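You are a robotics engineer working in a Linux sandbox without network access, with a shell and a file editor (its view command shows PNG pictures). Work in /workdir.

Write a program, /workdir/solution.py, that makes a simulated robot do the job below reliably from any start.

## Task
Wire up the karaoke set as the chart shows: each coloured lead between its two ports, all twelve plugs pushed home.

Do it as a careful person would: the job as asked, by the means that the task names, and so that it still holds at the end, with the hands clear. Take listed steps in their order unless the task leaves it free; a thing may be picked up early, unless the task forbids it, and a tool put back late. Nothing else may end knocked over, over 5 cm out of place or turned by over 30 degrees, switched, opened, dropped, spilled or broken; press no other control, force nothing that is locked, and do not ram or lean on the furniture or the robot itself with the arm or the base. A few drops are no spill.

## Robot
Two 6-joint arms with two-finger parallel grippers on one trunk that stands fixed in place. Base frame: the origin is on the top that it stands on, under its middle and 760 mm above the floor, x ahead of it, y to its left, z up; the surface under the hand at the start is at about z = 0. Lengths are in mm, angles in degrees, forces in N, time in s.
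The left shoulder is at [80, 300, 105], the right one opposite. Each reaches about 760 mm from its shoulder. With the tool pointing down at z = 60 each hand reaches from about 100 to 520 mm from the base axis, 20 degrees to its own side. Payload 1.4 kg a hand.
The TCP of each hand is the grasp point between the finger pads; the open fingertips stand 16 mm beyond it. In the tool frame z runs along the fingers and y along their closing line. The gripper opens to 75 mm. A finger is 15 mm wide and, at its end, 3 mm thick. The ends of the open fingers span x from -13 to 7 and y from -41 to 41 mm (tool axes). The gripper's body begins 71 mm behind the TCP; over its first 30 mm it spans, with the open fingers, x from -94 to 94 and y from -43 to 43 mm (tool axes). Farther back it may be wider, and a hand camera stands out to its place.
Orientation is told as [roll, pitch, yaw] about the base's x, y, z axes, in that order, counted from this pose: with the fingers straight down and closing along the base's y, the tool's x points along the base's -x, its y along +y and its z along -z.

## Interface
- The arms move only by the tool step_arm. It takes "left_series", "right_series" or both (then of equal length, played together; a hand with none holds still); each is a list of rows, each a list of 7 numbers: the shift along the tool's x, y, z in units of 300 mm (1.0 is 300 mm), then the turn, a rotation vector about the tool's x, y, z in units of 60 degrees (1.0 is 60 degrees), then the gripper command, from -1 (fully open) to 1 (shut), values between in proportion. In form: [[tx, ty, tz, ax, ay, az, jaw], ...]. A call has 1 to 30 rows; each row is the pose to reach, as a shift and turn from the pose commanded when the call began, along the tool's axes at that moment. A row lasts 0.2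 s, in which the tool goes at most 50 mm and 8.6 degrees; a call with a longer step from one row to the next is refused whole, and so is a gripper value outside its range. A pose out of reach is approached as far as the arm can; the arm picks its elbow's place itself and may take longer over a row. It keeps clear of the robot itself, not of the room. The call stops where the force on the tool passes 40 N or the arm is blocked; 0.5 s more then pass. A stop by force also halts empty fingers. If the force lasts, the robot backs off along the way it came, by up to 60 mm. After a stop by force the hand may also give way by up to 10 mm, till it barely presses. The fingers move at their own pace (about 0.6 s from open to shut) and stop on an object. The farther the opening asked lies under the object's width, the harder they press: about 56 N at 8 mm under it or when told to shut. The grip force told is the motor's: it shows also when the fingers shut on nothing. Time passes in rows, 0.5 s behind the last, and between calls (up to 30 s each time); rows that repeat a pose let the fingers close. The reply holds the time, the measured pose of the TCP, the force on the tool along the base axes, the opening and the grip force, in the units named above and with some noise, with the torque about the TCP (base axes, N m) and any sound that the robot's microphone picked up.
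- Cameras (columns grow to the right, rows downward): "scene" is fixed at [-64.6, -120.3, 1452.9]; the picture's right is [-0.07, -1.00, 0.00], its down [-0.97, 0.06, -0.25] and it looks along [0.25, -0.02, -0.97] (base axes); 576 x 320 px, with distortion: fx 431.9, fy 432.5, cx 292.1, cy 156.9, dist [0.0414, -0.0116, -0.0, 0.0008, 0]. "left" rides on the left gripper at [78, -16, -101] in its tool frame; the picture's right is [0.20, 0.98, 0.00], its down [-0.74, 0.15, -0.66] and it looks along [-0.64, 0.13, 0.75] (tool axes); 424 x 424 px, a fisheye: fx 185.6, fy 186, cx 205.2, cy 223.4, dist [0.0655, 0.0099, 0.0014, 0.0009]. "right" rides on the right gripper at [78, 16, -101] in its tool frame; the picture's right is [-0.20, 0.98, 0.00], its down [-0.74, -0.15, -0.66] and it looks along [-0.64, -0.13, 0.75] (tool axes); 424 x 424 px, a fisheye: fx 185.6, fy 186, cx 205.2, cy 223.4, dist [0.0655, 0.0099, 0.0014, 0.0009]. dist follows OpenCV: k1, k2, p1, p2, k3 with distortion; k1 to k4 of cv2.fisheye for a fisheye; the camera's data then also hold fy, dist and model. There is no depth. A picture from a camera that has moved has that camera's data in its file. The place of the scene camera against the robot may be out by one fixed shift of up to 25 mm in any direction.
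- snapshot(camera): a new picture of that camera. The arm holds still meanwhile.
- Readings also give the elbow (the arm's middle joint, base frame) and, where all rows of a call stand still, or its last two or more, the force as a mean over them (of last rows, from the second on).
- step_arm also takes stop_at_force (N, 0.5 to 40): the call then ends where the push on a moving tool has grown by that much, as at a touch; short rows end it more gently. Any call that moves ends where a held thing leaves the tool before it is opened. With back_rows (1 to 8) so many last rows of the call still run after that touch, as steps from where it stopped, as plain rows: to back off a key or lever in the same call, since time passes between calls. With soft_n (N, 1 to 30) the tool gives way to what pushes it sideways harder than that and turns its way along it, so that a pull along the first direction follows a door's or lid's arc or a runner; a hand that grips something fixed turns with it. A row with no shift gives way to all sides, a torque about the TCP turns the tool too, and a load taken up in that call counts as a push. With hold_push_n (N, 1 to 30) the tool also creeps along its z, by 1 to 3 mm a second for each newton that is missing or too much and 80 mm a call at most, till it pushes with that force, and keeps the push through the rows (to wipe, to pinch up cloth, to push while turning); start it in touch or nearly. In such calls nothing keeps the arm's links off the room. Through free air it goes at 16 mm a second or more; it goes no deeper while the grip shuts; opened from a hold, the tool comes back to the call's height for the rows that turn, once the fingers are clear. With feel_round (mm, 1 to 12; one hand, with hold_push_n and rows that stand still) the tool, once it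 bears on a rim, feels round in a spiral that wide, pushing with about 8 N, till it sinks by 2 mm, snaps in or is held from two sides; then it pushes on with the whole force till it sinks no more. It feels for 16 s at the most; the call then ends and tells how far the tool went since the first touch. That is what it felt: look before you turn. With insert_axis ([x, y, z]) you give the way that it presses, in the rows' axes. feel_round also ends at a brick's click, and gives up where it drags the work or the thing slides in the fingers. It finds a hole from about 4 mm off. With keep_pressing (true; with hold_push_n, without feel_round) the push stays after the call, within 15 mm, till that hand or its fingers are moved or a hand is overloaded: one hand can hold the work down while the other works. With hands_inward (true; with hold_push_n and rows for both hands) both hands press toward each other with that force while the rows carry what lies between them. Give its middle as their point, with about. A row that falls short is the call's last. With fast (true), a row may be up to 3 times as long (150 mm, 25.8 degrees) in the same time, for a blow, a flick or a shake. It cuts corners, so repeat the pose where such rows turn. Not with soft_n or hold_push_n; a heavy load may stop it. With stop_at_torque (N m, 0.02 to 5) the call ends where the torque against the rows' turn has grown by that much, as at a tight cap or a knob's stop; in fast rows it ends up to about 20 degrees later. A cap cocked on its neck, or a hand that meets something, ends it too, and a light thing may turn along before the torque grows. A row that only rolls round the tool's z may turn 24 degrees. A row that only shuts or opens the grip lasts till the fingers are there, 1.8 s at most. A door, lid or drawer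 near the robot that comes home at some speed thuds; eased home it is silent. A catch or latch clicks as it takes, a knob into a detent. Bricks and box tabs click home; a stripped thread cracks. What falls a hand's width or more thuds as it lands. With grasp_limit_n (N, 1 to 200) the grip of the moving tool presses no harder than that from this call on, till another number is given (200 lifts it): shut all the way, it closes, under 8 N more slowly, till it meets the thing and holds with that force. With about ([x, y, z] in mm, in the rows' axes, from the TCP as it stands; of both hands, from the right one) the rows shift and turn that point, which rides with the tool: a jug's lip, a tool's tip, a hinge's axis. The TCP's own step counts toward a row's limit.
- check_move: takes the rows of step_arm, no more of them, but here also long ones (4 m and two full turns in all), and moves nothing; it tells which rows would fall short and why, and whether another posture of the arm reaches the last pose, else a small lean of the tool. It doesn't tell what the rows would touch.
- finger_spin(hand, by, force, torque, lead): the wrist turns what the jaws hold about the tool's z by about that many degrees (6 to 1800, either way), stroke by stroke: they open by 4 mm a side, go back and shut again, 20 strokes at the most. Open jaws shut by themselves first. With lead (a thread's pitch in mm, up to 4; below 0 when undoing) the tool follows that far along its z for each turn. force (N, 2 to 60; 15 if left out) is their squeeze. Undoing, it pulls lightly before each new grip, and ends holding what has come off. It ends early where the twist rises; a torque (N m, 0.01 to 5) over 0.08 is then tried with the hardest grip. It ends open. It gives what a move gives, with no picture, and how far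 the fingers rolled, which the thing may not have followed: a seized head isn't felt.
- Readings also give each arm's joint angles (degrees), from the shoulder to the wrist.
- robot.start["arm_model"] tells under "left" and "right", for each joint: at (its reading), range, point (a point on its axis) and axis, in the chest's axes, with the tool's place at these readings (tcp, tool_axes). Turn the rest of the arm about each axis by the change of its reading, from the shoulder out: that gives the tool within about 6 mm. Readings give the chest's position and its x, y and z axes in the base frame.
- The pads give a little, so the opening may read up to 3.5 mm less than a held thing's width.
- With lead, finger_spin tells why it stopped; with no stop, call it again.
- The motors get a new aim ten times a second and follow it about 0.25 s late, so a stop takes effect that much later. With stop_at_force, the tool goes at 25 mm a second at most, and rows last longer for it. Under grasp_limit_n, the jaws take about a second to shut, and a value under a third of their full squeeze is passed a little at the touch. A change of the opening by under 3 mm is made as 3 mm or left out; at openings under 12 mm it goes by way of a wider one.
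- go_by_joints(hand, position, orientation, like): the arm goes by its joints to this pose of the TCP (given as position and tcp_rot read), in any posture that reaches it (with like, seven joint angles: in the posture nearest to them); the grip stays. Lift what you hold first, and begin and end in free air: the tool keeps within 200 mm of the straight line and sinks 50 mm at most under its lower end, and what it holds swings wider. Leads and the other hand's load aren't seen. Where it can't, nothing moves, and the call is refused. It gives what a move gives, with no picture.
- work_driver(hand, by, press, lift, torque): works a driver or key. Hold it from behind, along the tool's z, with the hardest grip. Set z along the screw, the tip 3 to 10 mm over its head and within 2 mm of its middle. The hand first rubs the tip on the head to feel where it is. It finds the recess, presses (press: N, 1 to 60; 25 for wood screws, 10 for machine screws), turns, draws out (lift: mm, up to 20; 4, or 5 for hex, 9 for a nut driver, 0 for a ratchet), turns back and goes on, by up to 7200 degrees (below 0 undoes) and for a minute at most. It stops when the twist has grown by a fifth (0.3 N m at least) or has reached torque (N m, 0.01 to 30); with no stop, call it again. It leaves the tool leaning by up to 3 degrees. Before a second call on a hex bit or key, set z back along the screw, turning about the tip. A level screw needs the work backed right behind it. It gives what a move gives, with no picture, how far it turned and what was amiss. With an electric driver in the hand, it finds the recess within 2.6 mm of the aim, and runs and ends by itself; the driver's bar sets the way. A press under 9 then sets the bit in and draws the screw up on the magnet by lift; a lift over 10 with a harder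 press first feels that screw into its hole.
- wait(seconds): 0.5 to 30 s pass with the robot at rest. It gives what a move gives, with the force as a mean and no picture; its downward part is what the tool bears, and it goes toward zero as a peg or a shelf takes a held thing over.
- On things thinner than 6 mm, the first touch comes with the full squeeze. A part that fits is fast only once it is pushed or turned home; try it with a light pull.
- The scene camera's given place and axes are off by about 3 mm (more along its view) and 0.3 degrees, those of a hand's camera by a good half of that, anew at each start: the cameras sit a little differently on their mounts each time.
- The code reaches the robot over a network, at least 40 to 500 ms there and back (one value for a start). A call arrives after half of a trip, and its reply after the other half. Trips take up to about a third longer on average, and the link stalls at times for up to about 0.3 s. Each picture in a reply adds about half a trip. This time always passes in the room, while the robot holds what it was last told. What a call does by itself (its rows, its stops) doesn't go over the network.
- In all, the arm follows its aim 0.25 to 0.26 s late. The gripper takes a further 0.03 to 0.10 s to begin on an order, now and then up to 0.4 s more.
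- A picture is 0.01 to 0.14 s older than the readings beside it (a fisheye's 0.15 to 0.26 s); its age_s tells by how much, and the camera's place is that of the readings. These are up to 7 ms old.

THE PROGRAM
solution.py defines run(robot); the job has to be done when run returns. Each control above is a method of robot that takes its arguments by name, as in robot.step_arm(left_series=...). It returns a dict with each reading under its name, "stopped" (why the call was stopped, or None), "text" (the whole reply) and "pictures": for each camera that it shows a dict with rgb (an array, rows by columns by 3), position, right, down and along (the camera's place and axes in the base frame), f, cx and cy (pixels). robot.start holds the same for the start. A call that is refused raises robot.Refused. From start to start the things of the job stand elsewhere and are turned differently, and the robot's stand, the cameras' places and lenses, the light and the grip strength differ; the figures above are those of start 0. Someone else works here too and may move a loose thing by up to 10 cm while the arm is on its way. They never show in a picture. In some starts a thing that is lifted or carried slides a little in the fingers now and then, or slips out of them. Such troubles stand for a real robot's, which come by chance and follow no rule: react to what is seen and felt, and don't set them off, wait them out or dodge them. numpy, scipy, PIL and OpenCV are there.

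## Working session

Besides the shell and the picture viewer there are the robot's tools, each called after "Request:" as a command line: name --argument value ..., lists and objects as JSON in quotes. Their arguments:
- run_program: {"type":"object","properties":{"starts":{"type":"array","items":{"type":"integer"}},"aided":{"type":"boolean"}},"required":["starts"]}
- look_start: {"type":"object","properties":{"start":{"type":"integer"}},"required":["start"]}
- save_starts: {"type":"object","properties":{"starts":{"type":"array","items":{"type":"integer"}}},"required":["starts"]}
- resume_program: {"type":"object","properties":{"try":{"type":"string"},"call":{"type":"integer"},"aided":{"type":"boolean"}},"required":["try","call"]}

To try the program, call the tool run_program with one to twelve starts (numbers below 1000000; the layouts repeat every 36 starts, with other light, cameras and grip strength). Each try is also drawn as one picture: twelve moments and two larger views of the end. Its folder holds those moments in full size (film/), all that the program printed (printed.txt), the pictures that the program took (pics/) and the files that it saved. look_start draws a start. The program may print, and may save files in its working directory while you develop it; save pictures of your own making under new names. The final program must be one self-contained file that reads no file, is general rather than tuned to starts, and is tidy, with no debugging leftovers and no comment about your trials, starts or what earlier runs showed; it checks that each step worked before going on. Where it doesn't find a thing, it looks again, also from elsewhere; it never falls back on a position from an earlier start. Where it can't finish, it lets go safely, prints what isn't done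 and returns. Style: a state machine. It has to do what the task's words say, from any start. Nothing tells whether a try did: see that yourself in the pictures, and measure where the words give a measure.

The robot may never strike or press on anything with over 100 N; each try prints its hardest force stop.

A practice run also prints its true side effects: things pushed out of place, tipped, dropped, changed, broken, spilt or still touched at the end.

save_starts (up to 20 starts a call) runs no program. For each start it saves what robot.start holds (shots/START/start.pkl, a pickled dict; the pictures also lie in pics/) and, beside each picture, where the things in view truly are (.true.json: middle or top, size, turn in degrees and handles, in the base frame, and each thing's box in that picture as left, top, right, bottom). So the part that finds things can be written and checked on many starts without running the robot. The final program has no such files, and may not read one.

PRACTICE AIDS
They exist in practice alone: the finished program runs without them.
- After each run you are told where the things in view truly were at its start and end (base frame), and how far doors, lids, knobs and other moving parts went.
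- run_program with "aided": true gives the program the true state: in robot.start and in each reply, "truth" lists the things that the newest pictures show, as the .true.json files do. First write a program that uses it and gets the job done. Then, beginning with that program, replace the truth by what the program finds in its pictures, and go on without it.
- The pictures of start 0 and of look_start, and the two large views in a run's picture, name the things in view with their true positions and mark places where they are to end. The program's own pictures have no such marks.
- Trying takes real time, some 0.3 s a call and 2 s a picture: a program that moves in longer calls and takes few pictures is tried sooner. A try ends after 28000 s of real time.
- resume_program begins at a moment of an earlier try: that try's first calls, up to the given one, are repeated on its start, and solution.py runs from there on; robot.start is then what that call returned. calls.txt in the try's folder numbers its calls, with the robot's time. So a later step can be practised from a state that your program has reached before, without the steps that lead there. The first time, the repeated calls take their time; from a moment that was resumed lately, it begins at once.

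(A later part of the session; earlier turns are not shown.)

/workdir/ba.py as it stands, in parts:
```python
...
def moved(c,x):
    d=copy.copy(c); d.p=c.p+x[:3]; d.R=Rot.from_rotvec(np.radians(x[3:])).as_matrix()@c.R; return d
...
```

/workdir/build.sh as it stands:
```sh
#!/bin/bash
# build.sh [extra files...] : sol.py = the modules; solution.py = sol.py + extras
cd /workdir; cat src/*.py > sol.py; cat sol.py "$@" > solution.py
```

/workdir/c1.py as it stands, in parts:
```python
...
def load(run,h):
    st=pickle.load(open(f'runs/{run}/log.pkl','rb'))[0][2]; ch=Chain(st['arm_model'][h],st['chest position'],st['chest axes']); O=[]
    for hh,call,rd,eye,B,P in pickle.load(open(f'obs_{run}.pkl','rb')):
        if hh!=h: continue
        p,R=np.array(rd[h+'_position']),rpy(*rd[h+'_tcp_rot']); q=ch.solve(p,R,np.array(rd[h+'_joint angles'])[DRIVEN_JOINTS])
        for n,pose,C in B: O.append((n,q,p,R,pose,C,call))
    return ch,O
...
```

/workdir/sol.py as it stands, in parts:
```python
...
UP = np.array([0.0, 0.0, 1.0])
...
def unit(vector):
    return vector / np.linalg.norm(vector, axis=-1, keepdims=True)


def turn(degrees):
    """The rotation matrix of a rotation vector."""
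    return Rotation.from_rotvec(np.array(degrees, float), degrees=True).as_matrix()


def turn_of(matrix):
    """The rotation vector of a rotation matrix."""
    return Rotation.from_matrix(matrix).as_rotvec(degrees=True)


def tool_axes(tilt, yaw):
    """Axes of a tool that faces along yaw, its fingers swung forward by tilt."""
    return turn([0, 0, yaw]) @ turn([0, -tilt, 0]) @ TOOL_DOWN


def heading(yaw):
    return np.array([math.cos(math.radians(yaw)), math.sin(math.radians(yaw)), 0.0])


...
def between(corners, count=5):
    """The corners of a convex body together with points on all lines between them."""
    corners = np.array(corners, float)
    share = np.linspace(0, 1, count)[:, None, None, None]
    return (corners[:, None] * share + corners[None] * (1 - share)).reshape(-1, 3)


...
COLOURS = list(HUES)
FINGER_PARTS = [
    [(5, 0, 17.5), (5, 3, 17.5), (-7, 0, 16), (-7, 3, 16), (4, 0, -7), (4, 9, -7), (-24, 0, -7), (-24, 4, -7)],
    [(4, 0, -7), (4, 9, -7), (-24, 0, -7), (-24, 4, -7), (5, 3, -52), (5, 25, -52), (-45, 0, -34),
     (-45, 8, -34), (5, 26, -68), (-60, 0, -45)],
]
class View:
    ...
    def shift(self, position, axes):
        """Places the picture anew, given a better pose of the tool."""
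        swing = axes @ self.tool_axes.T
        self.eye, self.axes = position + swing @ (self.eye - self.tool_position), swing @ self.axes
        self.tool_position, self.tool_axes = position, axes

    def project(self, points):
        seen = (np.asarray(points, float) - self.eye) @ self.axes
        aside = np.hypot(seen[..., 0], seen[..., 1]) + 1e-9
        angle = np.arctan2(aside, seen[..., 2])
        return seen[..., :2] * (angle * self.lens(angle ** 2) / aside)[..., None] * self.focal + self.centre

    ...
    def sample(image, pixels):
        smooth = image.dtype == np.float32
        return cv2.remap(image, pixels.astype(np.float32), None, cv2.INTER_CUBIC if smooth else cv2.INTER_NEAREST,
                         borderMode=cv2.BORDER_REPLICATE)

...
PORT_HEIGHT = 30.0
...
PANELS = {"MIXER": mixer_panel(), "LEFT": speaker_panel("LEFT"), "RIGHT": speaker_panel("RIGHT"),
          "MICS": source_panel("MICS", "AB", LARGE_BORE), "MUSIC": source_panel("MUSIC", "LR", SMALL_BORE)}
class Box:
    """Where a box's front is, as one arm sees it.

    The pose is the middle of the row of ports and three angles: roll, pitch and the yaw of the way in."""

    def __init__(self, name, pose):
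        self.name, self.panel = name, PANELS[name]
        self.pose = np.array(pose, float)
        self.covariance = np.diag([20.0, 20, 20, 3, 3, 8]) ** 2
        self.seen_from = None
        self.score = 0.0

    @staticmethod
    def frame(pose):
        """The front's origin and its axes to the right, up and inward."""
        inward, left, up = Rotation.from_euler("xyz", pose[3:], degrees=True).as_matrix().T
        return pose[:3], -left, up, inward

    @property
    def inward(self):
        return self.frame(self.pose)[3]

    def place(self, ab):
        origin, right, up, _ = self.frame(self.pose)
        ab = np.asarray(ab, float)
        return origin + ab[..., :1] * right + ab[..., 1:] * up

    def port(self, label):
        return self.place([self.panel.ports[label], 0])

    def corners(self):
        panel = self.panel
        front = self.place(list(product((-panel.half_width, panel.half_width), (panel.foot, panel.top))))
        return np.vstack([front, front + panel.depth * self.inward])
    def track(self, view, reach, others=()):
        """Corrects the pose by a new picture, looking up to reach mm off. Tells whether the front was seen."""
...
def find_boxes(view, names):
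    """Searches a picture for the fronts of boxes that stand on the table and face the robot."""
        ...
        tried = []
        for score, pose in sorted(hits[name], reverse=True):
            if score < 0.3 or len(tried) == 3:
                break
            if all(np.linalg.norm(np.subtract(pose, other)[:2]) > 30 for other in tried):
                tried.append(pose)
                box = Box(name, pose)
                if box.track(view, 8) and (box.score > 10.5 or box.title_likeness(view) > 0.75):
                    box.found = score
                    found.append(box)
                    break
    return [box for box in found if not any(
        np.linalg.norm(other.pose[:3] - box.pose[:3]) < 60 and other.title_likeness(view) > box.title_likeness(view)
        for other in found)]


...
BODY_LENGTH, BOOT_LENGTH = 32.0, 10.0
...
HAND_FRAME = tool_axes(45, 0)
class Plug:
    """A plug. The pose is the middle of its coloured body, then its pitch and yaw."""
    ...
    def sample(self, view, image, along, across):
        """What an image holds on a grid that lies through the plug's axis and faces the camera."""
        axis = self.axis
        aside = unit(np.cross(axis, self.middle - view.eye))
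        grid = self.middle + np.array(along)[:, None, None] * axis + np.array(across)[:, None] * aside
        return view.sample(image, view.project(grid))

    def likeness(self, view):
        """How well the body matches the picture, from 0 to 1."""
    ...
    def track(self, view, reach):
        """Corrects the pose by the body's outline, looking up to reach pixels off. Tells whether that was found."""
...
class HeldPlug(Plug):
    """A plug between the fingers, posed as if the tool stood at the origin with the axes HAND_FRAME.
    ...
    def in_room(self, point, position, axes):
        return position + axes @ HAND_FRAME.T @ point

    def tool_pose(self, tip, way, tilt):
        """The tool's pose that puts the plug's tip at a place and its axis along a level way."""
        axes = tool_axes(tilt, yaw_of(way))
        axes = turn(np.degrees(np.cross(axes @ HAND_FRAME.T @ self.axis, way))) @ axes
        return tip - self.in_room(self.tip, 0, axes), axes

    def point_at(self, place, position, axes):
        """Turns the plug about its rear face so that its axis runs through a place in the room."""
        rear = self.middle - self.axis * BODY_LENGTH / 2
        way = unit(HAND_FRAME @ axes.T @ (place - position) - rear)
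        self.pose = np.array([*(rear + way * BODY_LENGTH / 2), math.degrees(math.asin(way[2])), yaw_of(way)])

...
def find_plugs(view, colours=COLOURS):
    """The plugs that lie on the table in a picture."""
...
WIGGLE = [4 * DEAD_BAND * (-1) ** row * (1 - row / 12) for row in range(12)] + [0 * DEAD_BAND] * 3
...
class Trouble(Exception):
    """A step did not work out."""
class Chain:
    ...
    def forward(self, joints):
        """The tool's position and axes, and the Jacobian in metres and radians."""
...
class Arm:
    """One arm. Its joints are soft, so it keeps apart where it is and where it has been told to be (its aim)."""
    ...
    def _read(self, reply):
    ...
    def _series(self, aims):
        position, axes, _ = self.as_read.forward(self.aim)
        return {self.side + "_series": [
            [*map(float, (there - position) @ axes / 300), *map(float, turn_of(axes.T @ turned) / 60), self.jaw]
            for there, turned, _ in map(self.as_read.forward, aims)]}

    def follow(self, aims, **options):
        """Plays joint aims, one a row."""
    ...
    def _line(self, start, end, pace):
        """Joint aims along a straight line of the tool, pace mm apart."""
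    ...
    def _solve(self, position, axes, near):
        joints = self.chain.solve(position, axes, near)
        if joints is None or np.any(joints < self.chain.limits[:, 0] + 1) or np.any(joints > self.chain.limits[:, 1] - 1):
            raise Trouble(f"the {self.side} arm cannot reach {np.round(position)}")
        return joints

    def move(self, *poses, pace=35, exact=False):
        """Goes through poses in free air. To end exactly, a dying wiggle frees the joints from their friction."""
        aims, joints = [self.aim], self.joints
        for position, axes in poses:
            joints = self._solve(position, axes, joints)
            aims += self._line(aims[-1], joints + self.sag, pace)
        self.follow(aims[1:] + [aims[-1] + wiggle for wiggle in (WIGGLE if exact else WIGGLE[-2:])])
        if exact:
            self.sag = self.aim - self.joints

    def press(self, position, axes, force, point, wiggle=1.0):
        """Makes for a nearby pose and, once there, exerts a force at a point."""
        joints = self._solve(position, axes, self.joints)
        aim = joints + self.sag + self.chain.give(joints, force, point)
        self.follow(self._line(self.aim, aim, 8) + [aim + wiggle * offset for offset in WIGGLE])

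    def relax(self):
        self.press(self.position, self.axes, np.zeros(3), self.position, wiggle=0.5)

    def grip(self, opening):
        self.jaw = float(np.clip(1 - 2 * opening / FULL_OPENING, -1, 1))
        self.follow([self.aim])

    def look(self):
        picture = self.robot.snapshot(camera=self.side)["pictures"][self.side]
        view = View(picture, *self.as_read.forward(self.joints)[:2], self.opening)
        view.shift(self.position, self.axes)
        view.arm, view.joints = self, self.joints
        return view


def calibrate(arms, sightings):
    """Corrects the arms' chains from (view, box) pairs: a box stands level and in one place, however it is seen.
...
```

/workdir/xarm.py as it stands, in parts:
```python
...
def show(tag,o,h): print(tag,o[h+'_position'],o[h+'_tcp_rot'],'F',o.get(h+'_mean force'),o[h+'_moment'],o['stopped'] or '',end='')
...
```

```bash
cd /workdir && python3 - <<'EOF'
s=open('src/50_arm.py').read()
i=s.index('    def move(self'); j=s.index('    def press(self')
s=s[:i]+'''    def _aims(self, poses):
        joints, aims = self.joints, []
        for position, axes in poses:
            joints = self._solve(position, axes, joints)
            aims.append(joints + self.sag)
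        return aims

    def can_follow(self, *poses):
        try:
            return "fall short" not in self.robot.check_move(**self._series(self._aims(poses)))["text"]
        except (Trouble, self.robot.Refused):
            return False

    def can_take(self, *poses):
        """Tells whether poses are in reach with some room to spare, coming from the free space ahead of the trunk."""
        ends = [(self.position, self.axes), poses[0]]
        lead_in = [(np.array([max(x, 340), y, max(z, 100)]), axes) for (x, y, z), axes in ends]
        return self.can_follow(*lead_in, *[(position - [10, 0, 0], axes) for position, axes in poses])

    def move(self, *poses, pace=30, exact=False):
        """Goes through poses in free air. To end exactly, a dying wiggle frees the joints from their friction."""
        aims = [self.aim]
        for aim in self._aims(poses):
            aims += self._line(aims[-1], aim, pace) + [aim]
        self.follow(aims[1:] + [aims[-1] + wiggle for wiggle in (WIGGLE if exact else WIGGLE[-1:])])
        if exact:
            self.sag = self.aim - self.joints

    def tap(self, beyond, back):
        """Flicks the tool toward one pose and at once back to another."""
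        out, home = self._aims([beyond, back])
        self.follow([out] + [home] * 4, fast=True)

'''+s[j:]
open('src/50_arm.py','w').write(s.rstrip('\n')+'\n\n\n')
s=open('src/30_faces.py').read()
s=s.replace("                    box.found = score\n","")
s=s.replace('''    @property
    def inward(self):
        return self.frame(self.pose)[3]
''','''    @property
    def yaw(self):
        return self.pose[5]

    @property
    def inward(self):
        return self.frame(self.pose)[3]
''')
s=s.replace('''    """Where a box's front is, as one arm sees it.

    The pose is the middle of the row of ports and three angles: roll, pitch and the yaw of the way in."""''','''    """A box. The pose is the middle of its row of ports and three angles: roll, pitch and the yaw of the way in."""''')
open('src/30_faces.py','w').write(s.rstrip('\n')+'\n\n\n')
EOF
cat > src/60_room.py <<'EOF'
# ---------------------------------------------------------------- keeping clear

TRAVEL_HEIGHTS = (65, 100, 135, 175, 215)
TRAVEL_MARGIN = 12.0
LANE = 300.0  # an x at which a hand can pass between the robot's trunk and the boxes


def cuboid(low, high):
    """Points on the faces of a cuboid."""
    grid = np.array(list(product(*[np.linspace(a, b, math.ceil((b - a) / 14) + 1) for a, b in zip(low, high)])))
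    return grid[np.any((grid == low) | (grid == high), axis=1)]


FINGER = np.unique(np.vstack([between(part, 3) for part in FINGER_PARTS]), axis=0)
HAND_BODY = np.vstack([cuboid((-94, -43, -100), (2, 43, -56)), cuboid((-74, -35, -220), (-14, 35, -100))])
CAMERA_BODY = cuboid((-17, -17, -17), (17, 17, 17)) @ turn([0, -40, 0]).T + [78, 0, -101]


def hand_shape(arm, opening, held=None):
    """Points on a hand and on the plug that it holds, in the tool's frame."""
    finger = FINGER + [0, opening / 2, 0]
    parts = [finger, finger * [1, -1, 1], HAND_BODY, CAMERA_BODY - [0, 16 * arm.outward, 0]]
    if held:
        parts.append(np.linspace(held.middle, held.tip, 6) @ HAND_FRAME)
    return np.vstack(parts)


class Block:
    """An upright cuboid that the hands keep clear of."""

    def __init__(self, middle, yaw, size):
        self.middle, self.axes, self.half = middle, turn([0, 0, yaw]), np.array(size) / 2

    @classmethod
    def of_box(cls, box):
        panel = box.panel
        middle = box.pose[:3] * [1, 1, 0] + heading(box.yaw) * panel.depth / 2
        return cls(middle, box.yaw, [panel.depth, 2 * panel.half_width, 2 * (PORT_HEIGHT + panel.top)])

    @classmethod
    def of_plug(cls, plug):
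        middle = plug.middle - plug.axis * BOOT_LENGTH / 2
        return cls(middle, plug.yaw, [BODY_LENGTH + BOOT_LENGTH, 2 * plug.radius, 2 * plug.radius])

    def distance(self, points):
        outside = np.abs((points - self.middle) @ self.axes) - self.half
        return np.min(np.linalg.norm(np.maximum(outside, 0), axis=1) + np.minimum(outside.max(axis=1), 0))


def clearance(shape, poses, blocks):
    """How near a shape comes to any block in any of the poses."""
    return min([block.distance(position + shape @ axes.T) for position, axes in poses for block in blocks
                if np.linalg.norm(block.middle - position) < np.linalg.norm(block.half) + 200], default=100.0)


def routes(start, goal):
    """Ways between two poses, the shortest first: up, across and down, by way of the lane or not."""
    def turning_point(pose, height, by_lane):
        position, axes = pose
        ahead = unit(np.cross(axes[:, 1], UP))
        back = (position[0] - LANE) * ahead[0] if by_lane else 0
        return position - back * ahead + max(height - position[2], 0) * UP, axes

    def length(route):
        return np.linalg.norm(np.diff([position for position, _ in route], axis=0), axis=1).sum()

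    ways = [[start, turning_point(start, height, first), turning_point(goal, height, second), goal]
            for height, first, second in product(TRAVEL_HEIGHTS, (False, True), (False, True))]
    return [way for _, way in sorted({round(length(way), 3): way for way in ways}.items())]


def route_margin(shape, route, blocks):
    """By how much a route keeps clearer of the blocks than it has to. Near its ends it may come as close as they are."""
    ends = [(pose[0], clearance(shape, [pose], blocks)) for pose in (route[0], route[-1])]
    margin = math.inf
    for (here, axes), (there, turned) in zip(route, route[1:]):
        swing = turn_of(turned @ axes.T)
        for share in np.linspace(0, 1, 2 + int(np.linalg.norm(there - here) / 15 + np.linalg.norm(swing) / 6)):
            position = here + share * (there - here)
            needed = min([TRAVEL_MARGIN] + [room - 2 + 0.03 * np.linalg.norm(position - end) for end, room in ends])
            margin = min(margin, clearance(shape, [(position, turn(share * swing) @ axes)], blocks) - needed)
            if margin < -TRAVEL_MARGIN:
                return margin
    return margin


def grasp_pose(plug, tilt, behind):
    """The tool's pose with the fingertips level with the plug's underside, so far behind the middle of its body."""
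    axes = tool_axes(tilt, plug.yaw)
    pad = axes @ [-2, 0, 11] * [1, 1, 0]
    lowest = np.min(FINGER[FINGER[:, 1] == 0] @ axes[2])
    return plug.middle - behind * heading(plug.yaw) - pad - (plug.radius + lowest) * UP, axes


def raised(pose, height):
    return pose[0] + height * UP, pose[1]


def cord_line(plug, length):
    """Where a plug and the first stretch of its cord lie, seen from above."""
    return [plug.middle[:2], (plug.middle - length * heading(plug.yaw))[:2]]


def is_swept(other, plug, target):
    """Tells whether the cord would be drawn over another plug, or close beside it, if plug were taken to target."""
    def distance(corners):
        hull = cv2.convexHull(np.float32(corners))
        return min(-cv2.pointPolygonTest(hull, tuple(map(float, point)), True) for point in cord_line(other, 25))

    present = cord_line(plug, 120)
    return distance(present + cord_line(target, 90)) < min(24, distance(present) - 4)


def clutter(view, plug, along, across):
    """The share of the table round a plug that other leads cover or that a picture does not show."""
    grid = np.array(list(product(np.arange(*along, 2.0), np.arange(-across, across + 1, 2.0), [2.0])))
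    pixels = view.project(plug.middle * [1, 1, 0] + grid @ turn([0, 0, plug.yaw]).T)[None]
    colours = view.sample(view.colour, pixels)
    return np.mean((view.sample(view.hidden, pixels) > 0) + (colours > 0) * np.where(colours == plug.label, 0.3, 1))


EOF
cat > src/70_job.py <<'EOF'
# ---------------------------------------------------------------- the job

# Each lead's port on the mixer, then its other box and its port there.
CHART = {"blue": ("OUT L", "LEFT", "IN"), "yellow": ("MIC 1", "MICS", "A"), "green": ("MIC 2", "MICS", "B"),
         "purple": ("MUSIC L", "MUSIC", "L"), "red": ("MUSIC R", "MUSIC", "R"), "orange": ("OUT R", "RIGHT", "IN")}
PLUGGING_TILTS = (46, 42, 39)
SHIFTING_TILTS = (0, -15, -30, 20, 46)
PLUGGING_GRASP = 8.0  # how far behind the middle of its body a plug is held to be plugged in
OPEN, FORK = 25.0, 6.0  # openings that pass over a plug's body, and over its cord only
FORK_LEAD = 15.0  # how far the fingers' front edge stands ahead of the TCP
HOVER, STANDOFF = 45.0, 14.0
SEARCH = [(0, 0), (0, 0), (0, 0), (0, 1.4), (0, -1.4), (1.3, 0.5), (-1.3, 0.5), (0, 2.8), (0, 4.2), (0, -2.8), (0, 5.6),
          (1.8, 2.2), (-1.8, 2.2), (-1.8, -1.5), (1.8, -1.5), (0, -4.2)]
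BLOWS = [(35, 35), (45, 50), (45, 60), (45, 60), (55, 70), (55, 70), (55, 80), (55, 80)]  # run-up, follow-through
HOME_GAP = 2.0
MOST_TURNS = 8


class Socket:
    """A port and how far its plug has got. The gap is that between panel and plug, None while the port is empty."""

    def __init__(self, colour, box, label):
        self.colour, self.box, self.label = colour, box, label
        self.gap, self.snapped, self.checked = None, False, False
        self.turns = self.troubles = self.shifts = self.blows = 0

    def __str__(self):
        return f"the {self.colour} plug for {self.box.name} {self.label}"

    @property
    def port(self):
        return self.box.port(self.label)

    @property
    def way(self):
        return heading(self.box.yaw)

    @property
    def home(self):
        return self.gap is not None and self.gap < HOME_GAP

    def plug_at(self, gap):
        return Plug(self.colour, [*(self.port - (gap + BODY_LENGTH / 2) * self.way), 0, self.box.yaw])

    def measure(self, view):
        """Reads the gap off a picture that the box was tracked in. Tells whether the picture settles it."""
        trials = [self.plug_at(gap) for gap in np.arange(0, self.plug_at(0).pin, 2)]
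        plug = max(trials, key=lambda trial: trial.likeness(view))
        if plug.likeness(view) < 0.25:
            self.gap, self.snapped = None, False
            return True
        plug.covariance = np.diag([4, 1.5, 0.3, 1, 2]) ** 2
        if not plug.track(view, 4):
            return False
        gap = (self.port - plug.middle) @ self.way - BODY_LENGTH / 2
        self.seen_gap = gap
        self.gap = 0.0 if self.snapped and gap < 2 * HOME_GAP else gap
        return True


class Wiring:
    """The state machine. Each state is a method that returns the next one."""

    def __init__(self, robot):
        self.robot, self.arms = robot, [Arm(robot, "left"), Arm(robot, "right")]
        self.boxes, self.sockets, self.loose = {}, [], []
        self.surveys = self.searches = 0
        self.arm = self.socket = self.plug = self.spot = self.held = self.tilt = None

    def run(self):
        state = self.survey
        while state:
            try:
                state = state()
            except (Trouble, self.robot.Refused) as trouble:
                print(f"While at '{state.__name__}': {trouble}")
                state = {self.recover: self.finish, self.finish: None}.get(state, self.recover)

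    # ---- states that look and decide

    def survey(self):
        """Looks along the row with both hands, finds the boxes and the plugs and calibrates the arms."""
        self.surveys += 1
        views, sightings = [], []

        def look_from(arm, y):
            yaw = (0, 15, -15)[self.surveys % 3 - 1]
            for x, z, tilt in ((290, 200, 44), (280, 140, 18))[:1 if y < 0 else 2]:
                arm.move((np.array([x, y * arm.outward, z]), tool_axes(tilt, yaw)))
                views.append(arm.look())
                sightings.extend((views[-1], box) for box in find_boxes(views[-1], list(PANELS)))

        for arm in self.arms:
            arm.move(self.parking(arm))
            arm.grip(OPEN)
        for arm in self.arms:
            for y in (300, 130, -20):
                look_from(arm, y)
            arm.move(self.parking(arm))
        middles = [box.pose[1] for _, box in sightings if box.name == "MIXER"]
        for arm, y in product(self.arms, (450, 600)):
            if not middles or y < np.median(middles) * arm.outward + 500:
                look_from(arm, y)
                arm.move(raised((arm.position, arm.axes), 60), self.parking(arm))
        missing = set(PANELS) - {box.name for _, box in sightings}
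        if missing:
            print("Not found:", ", ".join(sorted(missing)))
            return self.survey if self.surveys < 3 else self.finish
        self.boxes = calibrate(self.arms, sightings)
        self.sockets = [Socket(colour, self.boxes[name], label) for colour, (on_mixer, other, on_other) in CHART.items()
                        for name, label in (("MIXER", on_mixer), (other, on_other))]
        for view in views:
            view.shift(*view.arm.chain.forward(view.joints)[:2])
            self.note_plugs(view)
        return self.choose

    def choose(self):
        """Picks the next plug: one whose cord will not bury another that is still loose."""
        self.spot = None
        waiting = [socket for socket in self.sockets if not socket.home and socket.turns < MOST_TURNS]
        started = [socket for socket in waiting if socket.gap is not None]
        pairs = {socket: plug for socket, plug in self.pairs().items() if socket in waiting}
        if started:
            return self.take_on(started[0], None, self.verify)
        if len(pairs) < len(waiting) and self.searches < 2:
            return self.search
        if not pairs:
            unchecked = [socket for socket in self.sockets if socket.home and not socket.checked]
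            return self.take_on(unchecked[0], None, self.verify) if unchecked else self.finish
        for socket in pairs:
            if not self.tilts_at(socket) and socket.turns < 2:
                return self.take_on(socket, None, self.make_room)
        buried = {socket: [other for other in pairs if other is not socket and other.shifts < 2
                           and is_swept(pairs[other], plug, socket.plug_at(0))] for socket, plug in pairs.items()}
        socket = min(pairs, key=lambda socket: (socket.troubles, len(buried[socket]), socket.box.name == "MIXER",
                                                 np.linalg.norm(socket.port - pairs[socket].middle)))
        self.in_the_way = bool(buried[socket])
        socket = (buried[socket] or [socket])[0]
        return self.take_on(socket, pairs[socket], self.locate)

    def search(self):
        """Looks over the table in front of the row until every loose plug is known."""
        self.searches += 1
        low, high = self.boxes["RIGHT"].pose[1] - 120, self.boxes["LEFT"].pose[1] + 120
        for y in np.linspace(low, high, 7 + self.searches):
            if len(self.loose) < sum(socket.gap is None for socket in self.sockets):
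                self.use(self.arms[int(y < 0)])
                self.look_down_on(np.array([260 + 30 * self.searches, y, 0]))
        return self.choose

    def make_room(self):
        """Turns a box that stands half behind its neighbour, by pushing one end of its front, until the hand fits."""
        arm, socket, box = self.arm, self.socket, self.socket.box
        self.look_at_port()
        others = [other for other in self.boxes.values() if other is not box]
        blocker = min(others, key=lambda other: self.room_at(socket, PLUGGING_TILTS[0], [Block.of_box(other)]))
        side = math.copysign(1, (blocker.pose[:3] - box.pose[:3]) @ heading(box.yaw + 90))
        first_yaw, force = box.yaw, 5.0
        arm.grip(0)

        def touch(beyond):
            place = box.place([side * (box.panel.half_width - 20), 12]) + beyond * heading(box.yaw - 20 * side)
            axes = tool_axes(52, side * max(side * box.yaw, 5))
            return place - axes @ [-1, 0, 18], axes

        self.travel(raised(touch(-20), 15))
        self.track_box(arm.look())
        arm.move(touch(-4), exact=True)
        for _ in range(20):
            self.track_box(arm.look())
            turned = side * (box.yaw - first_yaw)
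            if turned > 27 or self.room_at(socket, PLUGGING_TILTS[0], [Block.of_box(blocker)]) > 14:
                break
            position, axes = touch(6)
            arm.press(position, axes, force * heading(box.yaw - 20 * side), position + axes @ [-1, 0, 18], wiggle=0.5)
            if np.linalg.norm(position - arm.position) > 4:
                force = min(force + 1.5, 16)
        arm.move(raised(touch(-25), 10))
        self.look_at_port()
        return self.choose

    def locate(self):
        """Finds the plug anew from above and settles how to hold it: to plug it in, or first to lay it elsewhere."""
        view = self.look_down_on(self.plug.middle)
        seen = [plug for plug in self.loose if plug.colour == self.plug.colour and plug.seen_from is view.eye
                and np.linalg.norm(plug.middle - self.plug.middle) < 40]
        if not seen:
            self.socket.troubles += 1
            return self.choose
        self.plug, self.searches = seen[0], 0
        tilts = [] if self.in_the_way else self.tilts_at(self.socket)
        self.tilt = next((tilt for tilt in tilts if self.can_grasp(self.plug, tilt, PLUGGING_GRASP)), None)
        if self.tilt is None:
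            self.socket.shifts += 1
            self.tilt = next((tilt for tilt in SHIFTING_TILTS if self.can_grasp(self.plug, tilt, 0)), None)
            if self.tilt is None:
                raise Trouble(f"no way to take {self.socket}")
            self.spot = self.free_spot(view)
        return self.pick

    def verify(self):
        """Looks at a port from above to see how far its plug is in."""
        socket = self.socket
        for aside in (0, 35, -35):
            if socket.measure(self.look_at_port(aside)):
                break
        socket.checked = True
        if socket.gap is None:
            raise Trouble(f"{socket} is not in its port")
        return self.choose if socket.home or socket.blows == len(BLOWS) else self.knock

    # ---- states that handle a plug

    def pick(self):
        arm, plug = self.arm, self.plug

        def pose(height):
            return raised(grasp_pose(plug, self.tilt, 0 if self.spot else PLUGGING_GRASP), height)

        self.travel(pose(HOVER), exact=True)
        if not plug.track(arm.look(), 6):
            raise Trouble(f"{self.socket} is no longer where it was")
        arm.move(pose(15), exact=True)
        plug.track(arm.look(), 3)
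        self.touch_down(pose(0))
        arm.grip(0)
        self.held = HeldPlug(plug, arm.position, arm.axes)
        self.loose.remove(plug)
        self.check_hold()
        for socket in self.sockets:
            socket.checked = False
        arm.move(pose(12))
        if self.spot:
            return self.lay_down
        if not self.held.track(arm.look(), 6):
            raise Trouble(f"{self.socket} does not show between the fingers")
        self.first_hold = self.held.middle
        return self.carry

    def lay_down(self):
        """Lays the held plug on the table, at the spot chosen for it or else where it came from."""
        spot = self.spot or self.plug
        pose = grasp_pose(spot, self.tilt, 0 if self.spot else PLUGGING_GRASP)
        self.travel(raised(pose, HOVER))
        self.check_hold()
        self.arm.move(raised(pose, 8), exact=True)
        self.touch_down(pose)
        self.let_go()
        self.loose.append(spot)
        return self.choose

    def carry(self):
        """Brings the plug before its port, making sure on the way that the box still stands there."""
        socket = self.socket
        position, axes = self.plugging_pose(STANDOFF + 45)
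        self.travel((np.array([max(position[0], LANE - 5), position[1], 130]), axes))
        self.check_hold()
        self.note_boxes(self.arm.look(), socket.box)
        self.travel(raised(self.plugging_pose(STANDOFF), 20))
        self.sight()
        return self.enter

    def enter(self):
        """Lines the pin up with the port by sight, then feels for the hole."""
        arm, socket = self.arm, self.socket
        for gap in (8, 5, 4, 4, 4):
            arm.move(self.plugging_pose(gap), exact=True)
            miss = self.sight()
            if np.linalg.norm(self.held.middle - self.first_hold) > 1.3:
                raise Trouble(f"{socket} has slid in the fingers")
            if gap < 8 and np.linalg.norm(np.cross(miss, socket.way)) < 0.5:
                break
        arm.move(self.plugging_pose(1.5), exact=True)
        self.sight()
        gap = self.press(0, 0)
        for step, (aside, up) in enumerate(SEARCH):
            gap = self.press(gap, min(1 + step, 3.5), aside, up)
            if gap < -2.5:
                for force in (3.5, 5, 6.5):
                    if gap > -5.5:
                        gap = self.press(gap, force, aside, up)
            if gap < -5.5:
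                self.held.point_at(socket.port, arm.position, arm.axes)
                return self.push
        raise Trouble(f"{socket} did not find its hole")

    def push(self):
        """Pushes ever harder until the plug snaps home or the box begins to slide."""
        arm, socket = self.arm, self.socket
        gap, force, first_place = (socket.port - self.tip()) @ socket.way, 3.5, socket.port
        socket.snapped = False
        for _ in range(30):
            before, gap = gap, self.press(gap - 2, force)
            socket.gap = max(gap + self.held.pin, HOME_GAP)
            if socket.snapped or force > 22 or (socket.port - first_place) @ socket.way > 3.5:
                break
            if before - gap < 1.5:
                force += 1.5
        arm.relax()
        self.let_go()
        return self.verify

    def knock(self):
        """Taps the plug home with the fingers forked over its cord: a light box slides under a push, less under a tap."""
        arm, socket = self.arm, self.socket

        def pose(beyond):
            back = socket.gap + BODY_LENGTH + FORK_LEAD - beyond
            return socket.port - back * socket.way - 3 * UP, tool_axes(PLUGGING_TILTS[0], socket.box.yaw)

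        self.travel(raised(pose(-16), 38))
        self.track_box(arm.look())
        arm.move(pose(-16), exact=True)
        self.track_box(arm.look())
        arm.move(pose(-16), exact=True)
        arm.grip(FORK)
        run_up, follow_through = BLOWS[socket.blows]
        socket.blows += 1
        run_up = next((length for length in range(run_up, 16, -6) if arm.can_follow(pose(-length - 3))), 16)
        arm.move(pose(-run_up))
        arm.tap(pose(follow_through), pose(-12))
        socket.snapped = "snap" in arm.heard
        self.let_go()
        return self.verify

    def recover(self):
        """Frees the hand after a step that failed, laying down what it holds."""
        arm = self.arm
        if self.socket is None:
            return self.survey if self.surveys < 3 else self.finish
        self.socket.troubles += 1
        if self.held and self.socket.gap is None and arm.opening > self.held.radius:
            try:
                depth = (self.tip() - self.socket.port) @ self.socket.way
                if arm.position[2] > PORT_HEIGHT and np.linalg.norm(self.tip() - self.socket.port) < STANDOFF:
                    arm.move((arm.position - (depth + STANDOFF) * self.socket.way, arm.axes))
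                return self.lay_down()
            except Trouble as trouble:
                print(f"While laying a plug down: {trouble}")
        self.let_go()
        return self.choose

    def finish(self):
        for socket in self.sockets:
            if not socket.home:
                print(f"Not done: {socket} is {'not plugged in' if socket.gap is None else 'not pushed home'}.")
        if not self.sockets:
            print("Not done: no lead is plugged in.")
        if self.arm:
            self.let_go()
            self.travel(self.parking(self.arm))

    # ---- what is where

    def note_plugs(self, view):
        """Brings the list of loose plugs up to date with a picture."""
        found = find_plugs(view)
        loose = []
        for colour in COLOURS:
            seated = [socket.plug_at(socket.gap).middle - view.eye for socket in self.sockets
                      if socket.colour == colour and socket.gap is not None]
            new = [plug for plug in found if plug.colour == colour and all(
                np.linalg.norm(np.cross(unit(plug.middle - view.eye), sight)) > 15 for sight in seated)]
            old = [plug for plug in self.loose if plug.colour == colour and not self.is_gone(plug, view)
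                   and all(np.linalg.norm(plug.middle - other.middle) > 20 for other in new)]
            old.sort(key=lambda plug: -np.linalg.norm(plug.middle - view.eye))
            loose += (new + old)[:2 - len(seated)]
        self.loose = loose

    @staticmethod
    def is_gone(plug, view):
        near = np.linalg.norm(plug.middle - view.eye) < 300
        return near and not plug.sample(view, view.hidden, [-30, 0, 30], [0]).any() and not np.any(
            plug.sample(view, view.colour, [-8, 0, 8], [-6, 0, 6]) == plug.label)

    def note_boxes(self, view, needed=None):
        """Follows the boxes that a picture should show, and searches it for those that have moved."""
        lost = []
        for box in self.boxes.values():
            sight = box.pose[:3] - view.eye
            if box is needed or (np.linalg.norm(sight) < 330 and unit(sight) @ box.inward > 0.6):
                if not box.track(view, 8, [other for other in self.boxes.values() if other is not box]):
                    lost.append(box.name)
        for found in find_boxes(view, lost) if lost else []:
            vars(self.boxes[found.name]).update(vars(found))
            lost.remove(found.name)
        if needed and needed.name in lost:
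            raise Trouble(f"{needed.name} is not in sight")

    def track_box(self, view):
        """Follows the box in work, which may have been pushed."""
        box = self.socket.box
        box.covariance = box.covariance + np.diag([25, 4, 4, 0, 0, 0.5])
        others = [other for other in self.boxes.values() if other is not box]
        if not (box.track(view, 4, others) or box.track(view, 16, others)):
            raise Trouble(f"lost sight of {box.name}")

    def pairs(self):
        """The loose plug for each empty socket, matched from left to right."""
        pairs = {}
        for colour in COLOURS:
            plugs = sorted((plug for plug in self.loose if plug.colour == colour), key=lambda plug: plug.middle[1])
            empty = sorted((socket for socket in self.sockets if socket.colour == colour and socket.gap is None),
                           key=lambda socket: socket.port[1])
            if len(plugs) < len(empty):
                empty = [min(empty, key=lambda socket: np.linalg.norm(socket.port - plug.middle)) for plug in plugs]
            pairs.update(zip(empty, plugs))
        return pairs

    def blocks(self):
        return [Block.of_box(box) for box in self.boxes.values()] + [
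            Block.of_plug(socket.plug_at(socket.gap)) for socket in self.sockets
            if socket.gap is not None and socket is not self.socket]

    # ---- planning

    def take_on(self, socket, plug, state):
        self.socket, self.plug = socket, plug
        socket.turns += 1
        self.use(self.arm_for(socket, plug))
        return state

    def arm_for(self, socket, plug=None):
        y = socket.port[1] + (plug.middle[1] if plug else 0)
        return self.arms[int(y < 0)]

    def room_at(self, socket, tilt, blocks):
        """How near the hand comes to the blocks while it plugs a socket."""
        poses = [grasp_pose(socket.plug_at(gap), tilt, PLUGGING_GRASP) for gap in (0, 25, 50)]
        return clearance(hand_shape(self.arm_for(socket), OPEN), poses + [raised(pose, -13) for pose in poses[1:]], blocks)

    def tilts_at(self, socket):
        """The tilts at which the hand fits before a port."""
        others = [Block.of_box(box) for box in self.boxes.values() if box is not socket.box]
        return [tilt for tilt in PLUGGING_TILTS if self.room_at(socket, tilt, [Block.of_box(socket.box)]) > 3
                and self.room_at(socket, tilt, others) > (5 if socket.turns < 2 else -2)]

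    def can_grasp(self, plug, tilt, behind):
        pose = grasp_pose(plug, tilt, behind)
        poses = [raised(pose, height) for height in (HOVER, HOVER / 2, 0)]
        return clearance(hand_shape(self.arm, OPEN), poses, self.blocks()) > 4 and self.arm.can_take(*poses)

    def free_spot(self, view):
        """A bare place on the table from which the plug can be taken and plugged in, out of the other cords' way."""
        plug, socket, blocks = self.plug, self.socket, self.blocks()
        others = {other: loose for other, loose in self.pairs().items() if other is not socket}
        mate = next(other for other in self.sockets if other.colour == socket.colour and other is not socket)
        far_end = others[mate].middle if mate in others else mate.port
        leash = max(np.linalg.norm(far_end - end) for end in (plug.middle, socket.port)) + 30

        def cost(spot):
            buried = sum(is_swept(spot, loose, other.plug_at(0)) + is_swept(loose, plug, spot) for other, loose in others.items())
            return (np.linalg.norm(spot.middle - plug.middle) + 0.5 * np.linalg.norm(spot.middle - socket.port)
                    + 200 * buried + 2500 * clutter(view, spot, (-40, 40), 24))

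        spots = [Plug(plug.colour, [x, plug.middle[1] + dy, plug.radius, 0, 0])
                 for x, dy in product(range(250, 391, 20), range(-180, 181, 12))]
        spots = [spot for spot in spots if np.linalg.norm(spot.middle - far_end) < leash
                 and min(block.distance(np.array([spot.middle, spot.tip])) for block in blocks) > 16]
        for spot in sorted(spots, key=cost)[:40]:
            if self.can_grasp(spot, PLUGGING_TILTS[0], PLUGGING_GRASP + 8) and self.can_grasp(spot, self.tilt, 0):
                return spot
        raise Trouble(f"no free place for {socket}")

    def plugging_pose(self, gap, aside=0.0, up=0.0):
        """The tool's pose that holds the pin's tip so far before the port."""
        socket = self.socket
        tip = socket.port - gap * socket.way + aside * np.cross(UP, socket.way) + up * UP
        return self.held.tool_pose(tip, socket.way, self.tilt)

    @staticmethod
    def parking(arm):
        return np.array([290, 300 * arm.outward, 200]), tool_axes(44, 0)

    # ---- moving and sensing

    def use(self, arm):
        if self.arm not in (None, arm):
            self.travel(self.parking(self.arm))
        self.arm = arm

    def travel(self, goal, exact=False):
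        """Takes the working hand to a pose by the shortest route that keeps clear of the boxes and the trunk."""
        arm, blocks = self.arm, self.blocks()
        shape = hand_shape(arm, arm.opening, self.held)
        ways = routes((arm.position, arm.axes), goal)
        for allowed in (0, -4):
            for way in ways:
                if route_margin(shape, way, blocks) >= allowed and arm.can_follow(*way[1:]):
                    return arm.move(*way[1:], exact=exact)
        raise Trouble(f"no clear way for the {arm.side} hand to {np.round(goal[0])}")

    def look_down_on(self, place):
        self.travel((np.array([np.clip(place[0] - 5, 270, 330), place[1], 135]), tool_axes(10, 0)))
        view = self.arm.look()
        self.note_boxes(view)
        self.note_plugs(view)
        return view

    def look_at_port(self, aside=0):
        socket = self.socket
        self.arm.grip(OPEN)
        position = socket.port - 60 * socket.way + aside * np.cross(UP, socket.way)
        self.travel((np.array([max(position[0], 285), position[1], 115]), tool_axes(25, socket.box.yaw)))
        view = self.arm.look()
        socket.box.covariance = socket.box.covariance + np.diag([100, 25, 0, 0, 0, 9])
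        self.note_boxes(view, socket.box)
        return view

    def touch_down(self, pose):
        """Lowers the hand until the fingertips rest on the table."""
        for depth in (1.5, 3.5, 5.5, 7.5):
            position, axes = raised(pose, -depth)
            self.arm.press(position, axes, np.zeros(3), position, wiggle=0.6)
            if self.arm.position[2] - position[2] > 1:
                break

    def let_go(self):
        arm = self.arm
        arm.grip(OPEN)
        self.held = None
        if arm.position[2] < 60:
            arm.move(raised((arm.position, arm.axes), 62 - arm.position[2]))

    def check_hold(self):
        if abs(self.arm.opening - (2 * self.held.radius - 1.3)) > 1.8:
            raise Trouble(f"the fingers do not hold {self.socket} by its body")

    def tip(self):
        return self.held.in_room(self.held.tip, self.arm.position, self.arm.axes)

    def sight(self):
        """Takes a picture of the port and the held plug. Returns the way from the pin's tip to the port."""
        self.check_hold()
        view = self.arm.look()
        self.track_box(view)
        self.held.track(view, 4)
        return self.socket.port - self.tip()

    def press(self, gap, force, aside=0.0, up=0.0):
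        """Presses the pin toward the panel, its tip being so far from it. Returns how far from it the tip ends."""
        socket = self.socket
        self.arm.press(*self.plugging_pose(gap, aside, up), force * socket.way, self.tip())
        socket.snapped |= "snap" in self.arm.heard
        return self.sight() @ socket.way


def run(robot):
    Wiring(robot).run()
EOF
cat > dev.py <<'EOF'


# ---- dev harness
import pickle, time, functools, traceback
np.set_printoptions(precision=1,suppress=True,linewidth=200)
LOG=[]; CALLS=[0]; TR=open('trace.txt','w')
def tr(*a): print('%4d'%CALLS[0],*a,file=TR,flush=True)
class Rec:
    def __init__(s,robot): s.r=robot; s.start=dict(robot.start); s.Refused=robot.Refused; s.keep('start',{},robot.start)
    def keep(s,n,k,o): LOG.append((n,k,{a:({c:{x:y for x,y in p.items() if x!='rgb'} for c,p in b.items()} if a=='pictures' else b) for a,b in o.items()}))
    def __getattr__(s,n):
        def f(**k):
            try: o=getattr(s.r,n)(**k)
            except s.Refused as e: tr('REFUSED',n,e); raise
            CALLS[0]+=1; s.keep(n,k,o)
            if o.get('stopped') or o.get('heard') or 'out of reach' in o['text']: tr('   !',o.get('stopped'),o.get('heard'),[l[:160] for l in o['text'].split('\n') if 'reach' in l])
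            return o
        return f
def wrap(cls,name,before=None,after=None):
    f=getattr(cls,name)
    @functools.wraps(f)
    def g(s,*a,**k):
        if before: before(s,*a,**k)
        try: o=f(s,*a,**k)
        except Trouble as e:
            if before: tr('   TROUBLE',e)
            raise
        if after: after(s,o,*a,**k)
        return o
    setattr(cls,name,g)
def snap_state(s):
    d={k:v for k,v in vars(s).items() if k!='robot'}; rs=[a.robot for a in s.arms]
    for a in s.arms: a.robot=None
    STATES.append((CALLS[0],pickle.loads(pickle.dumps(plain(d)))))
    for a,r in zip(s.arms,rs): a.robot=r
def plain(o,memo=None):
    memo={} if memo is None else memo
    if isinstance(o,(Arm,Chain,Box,Plug,Socket)):
        if id(o) not in memo:
            memo[id(o)]=d={'__cls':type(o).__name__}; d.update({k:plain(v,memo) for k,v in vars(o).items() if k!='panel'})
        return memo[id(o)]
    if isinstance(o,dict): return {k:plain(v,memo) for k,v in o.items()}
    if isinstance(o,list): return [plain(v,memo) for v in o]
    return o
def unplain(o,memo=None):
    memo={} if memo is None else memo
    if isinstance(o,dict) and '__cls' in o:
        if id(o) not in memo:
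            memo[id(o)]=x=object.__new__(globals()[o['__cls']]); vars(x).update({k:unplain(v,memo) for k,v in o.items() if k!='__cls'})
            if isinstance(x,Box): x.panel=PANELS[x.name]
        return memo[id(o)]
    if isinstance(o,dict): return {k:unplain(v,memo) for k,v in o.items()}
    if isinstance(o,list): return [unplain(v,memo) for v in o]
    return o
STATES=[]
def boxes(s): return ' '.join('%s(%.0f,%.0f,%.1f)'%(n,*b.pose[[0,1,5]]) for n,b in sorted(s.boxes.items(),key=lambda k:-k[1].pose[1]))
def loose(s): return ' '.join('%s(%.0f,%.0f,%.0f)'%(p.colour[:2],*p.pose[[0,1,4]]) for p in sorted(s.loose,key=lambda p:-p.pose[1]))
def entering(name):
    def f(s):
        snap_state(s); STATES[-1]+=(name,)
        if name!='choose': tr(name.upper(),s.socket,s.arm and s.arm.side,*(('tilt',s.tilt,s.plug.pose,'spot',s.spot and s.spot.pose[:2]) if name=='pick' else ()))
    return f
for name in 'survey choose search make_room locate verify pick lay_down carry enter push knock recover finish'.split():
    wrap(Wiring,name,entering(name),(lambda s,o:tr(boxes(s),'\n    ',loose(s))) if name in('survey','finish','make_room','search') else None)
def on_sight(s,e):
    w=s.socket.way; tr('     gap %.1f side %.1f up %.1f'%(e@w,e@np.cross(UP,w),e[2]),'F',getattr(s,'_F',''),'box',s.socket.box.pose[[0,1,2,5]],'held',s.held.pose[1:],'%.2f'%getattr(s.held,'fit',0),'f',s.arm.force); s._F=''
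wrap(Wiring,'sight',None,on_sight)
wrap(Wiring,'press',lambda s,*a:setattr(s,'_F',np.array(a[1:])))
wrap(Wiring,'touch_down',None,lambda s,o,p:tr('     down',s.arm.position-p[0],'f',s.arm.force))
wrap(Socket,'measure',None,lambda s,o,v:tr('     measure',o,s.gap and round(s.gap,1),'seen %.1f'%getattr(s,'seen_gap',99),s.snapped,s.box.pose[[0,1,5]]))
def run(robot):
    r=Rec(robot); t=time.time()
    try:
        if RESUME:
            job=object.__new__(Wiring); call,d,name=[x for x in pickle.load(open(RESUME[0],'rb')) if x[0]==RESUME[1]][0]
            vars(job).update(unplain(d)); job.robot=r; CALLS[0]=call
            for a in job.arms: a.robot=r; a._read(robot.start) if a.side+'_position' in robot.start else None
            job.survey=getattr(job,name)
        else: job=Wiring(r)
        job.run()
    except Exception: tr(traceback.format_exc()); raise
    finally:
        tr('real time %.0f'%(time.time()-t)); pickle.dump(LOG,open('log.pkl','wb')); pickle.dump(STATES,open('states.pkl','wb'))
RESUME=None
EOF
./build.sh dev.py; python3 -c "
import sol" && python3 -m pyflakes sol.py 2>/dev/null | head
```

```text
(no output)
```

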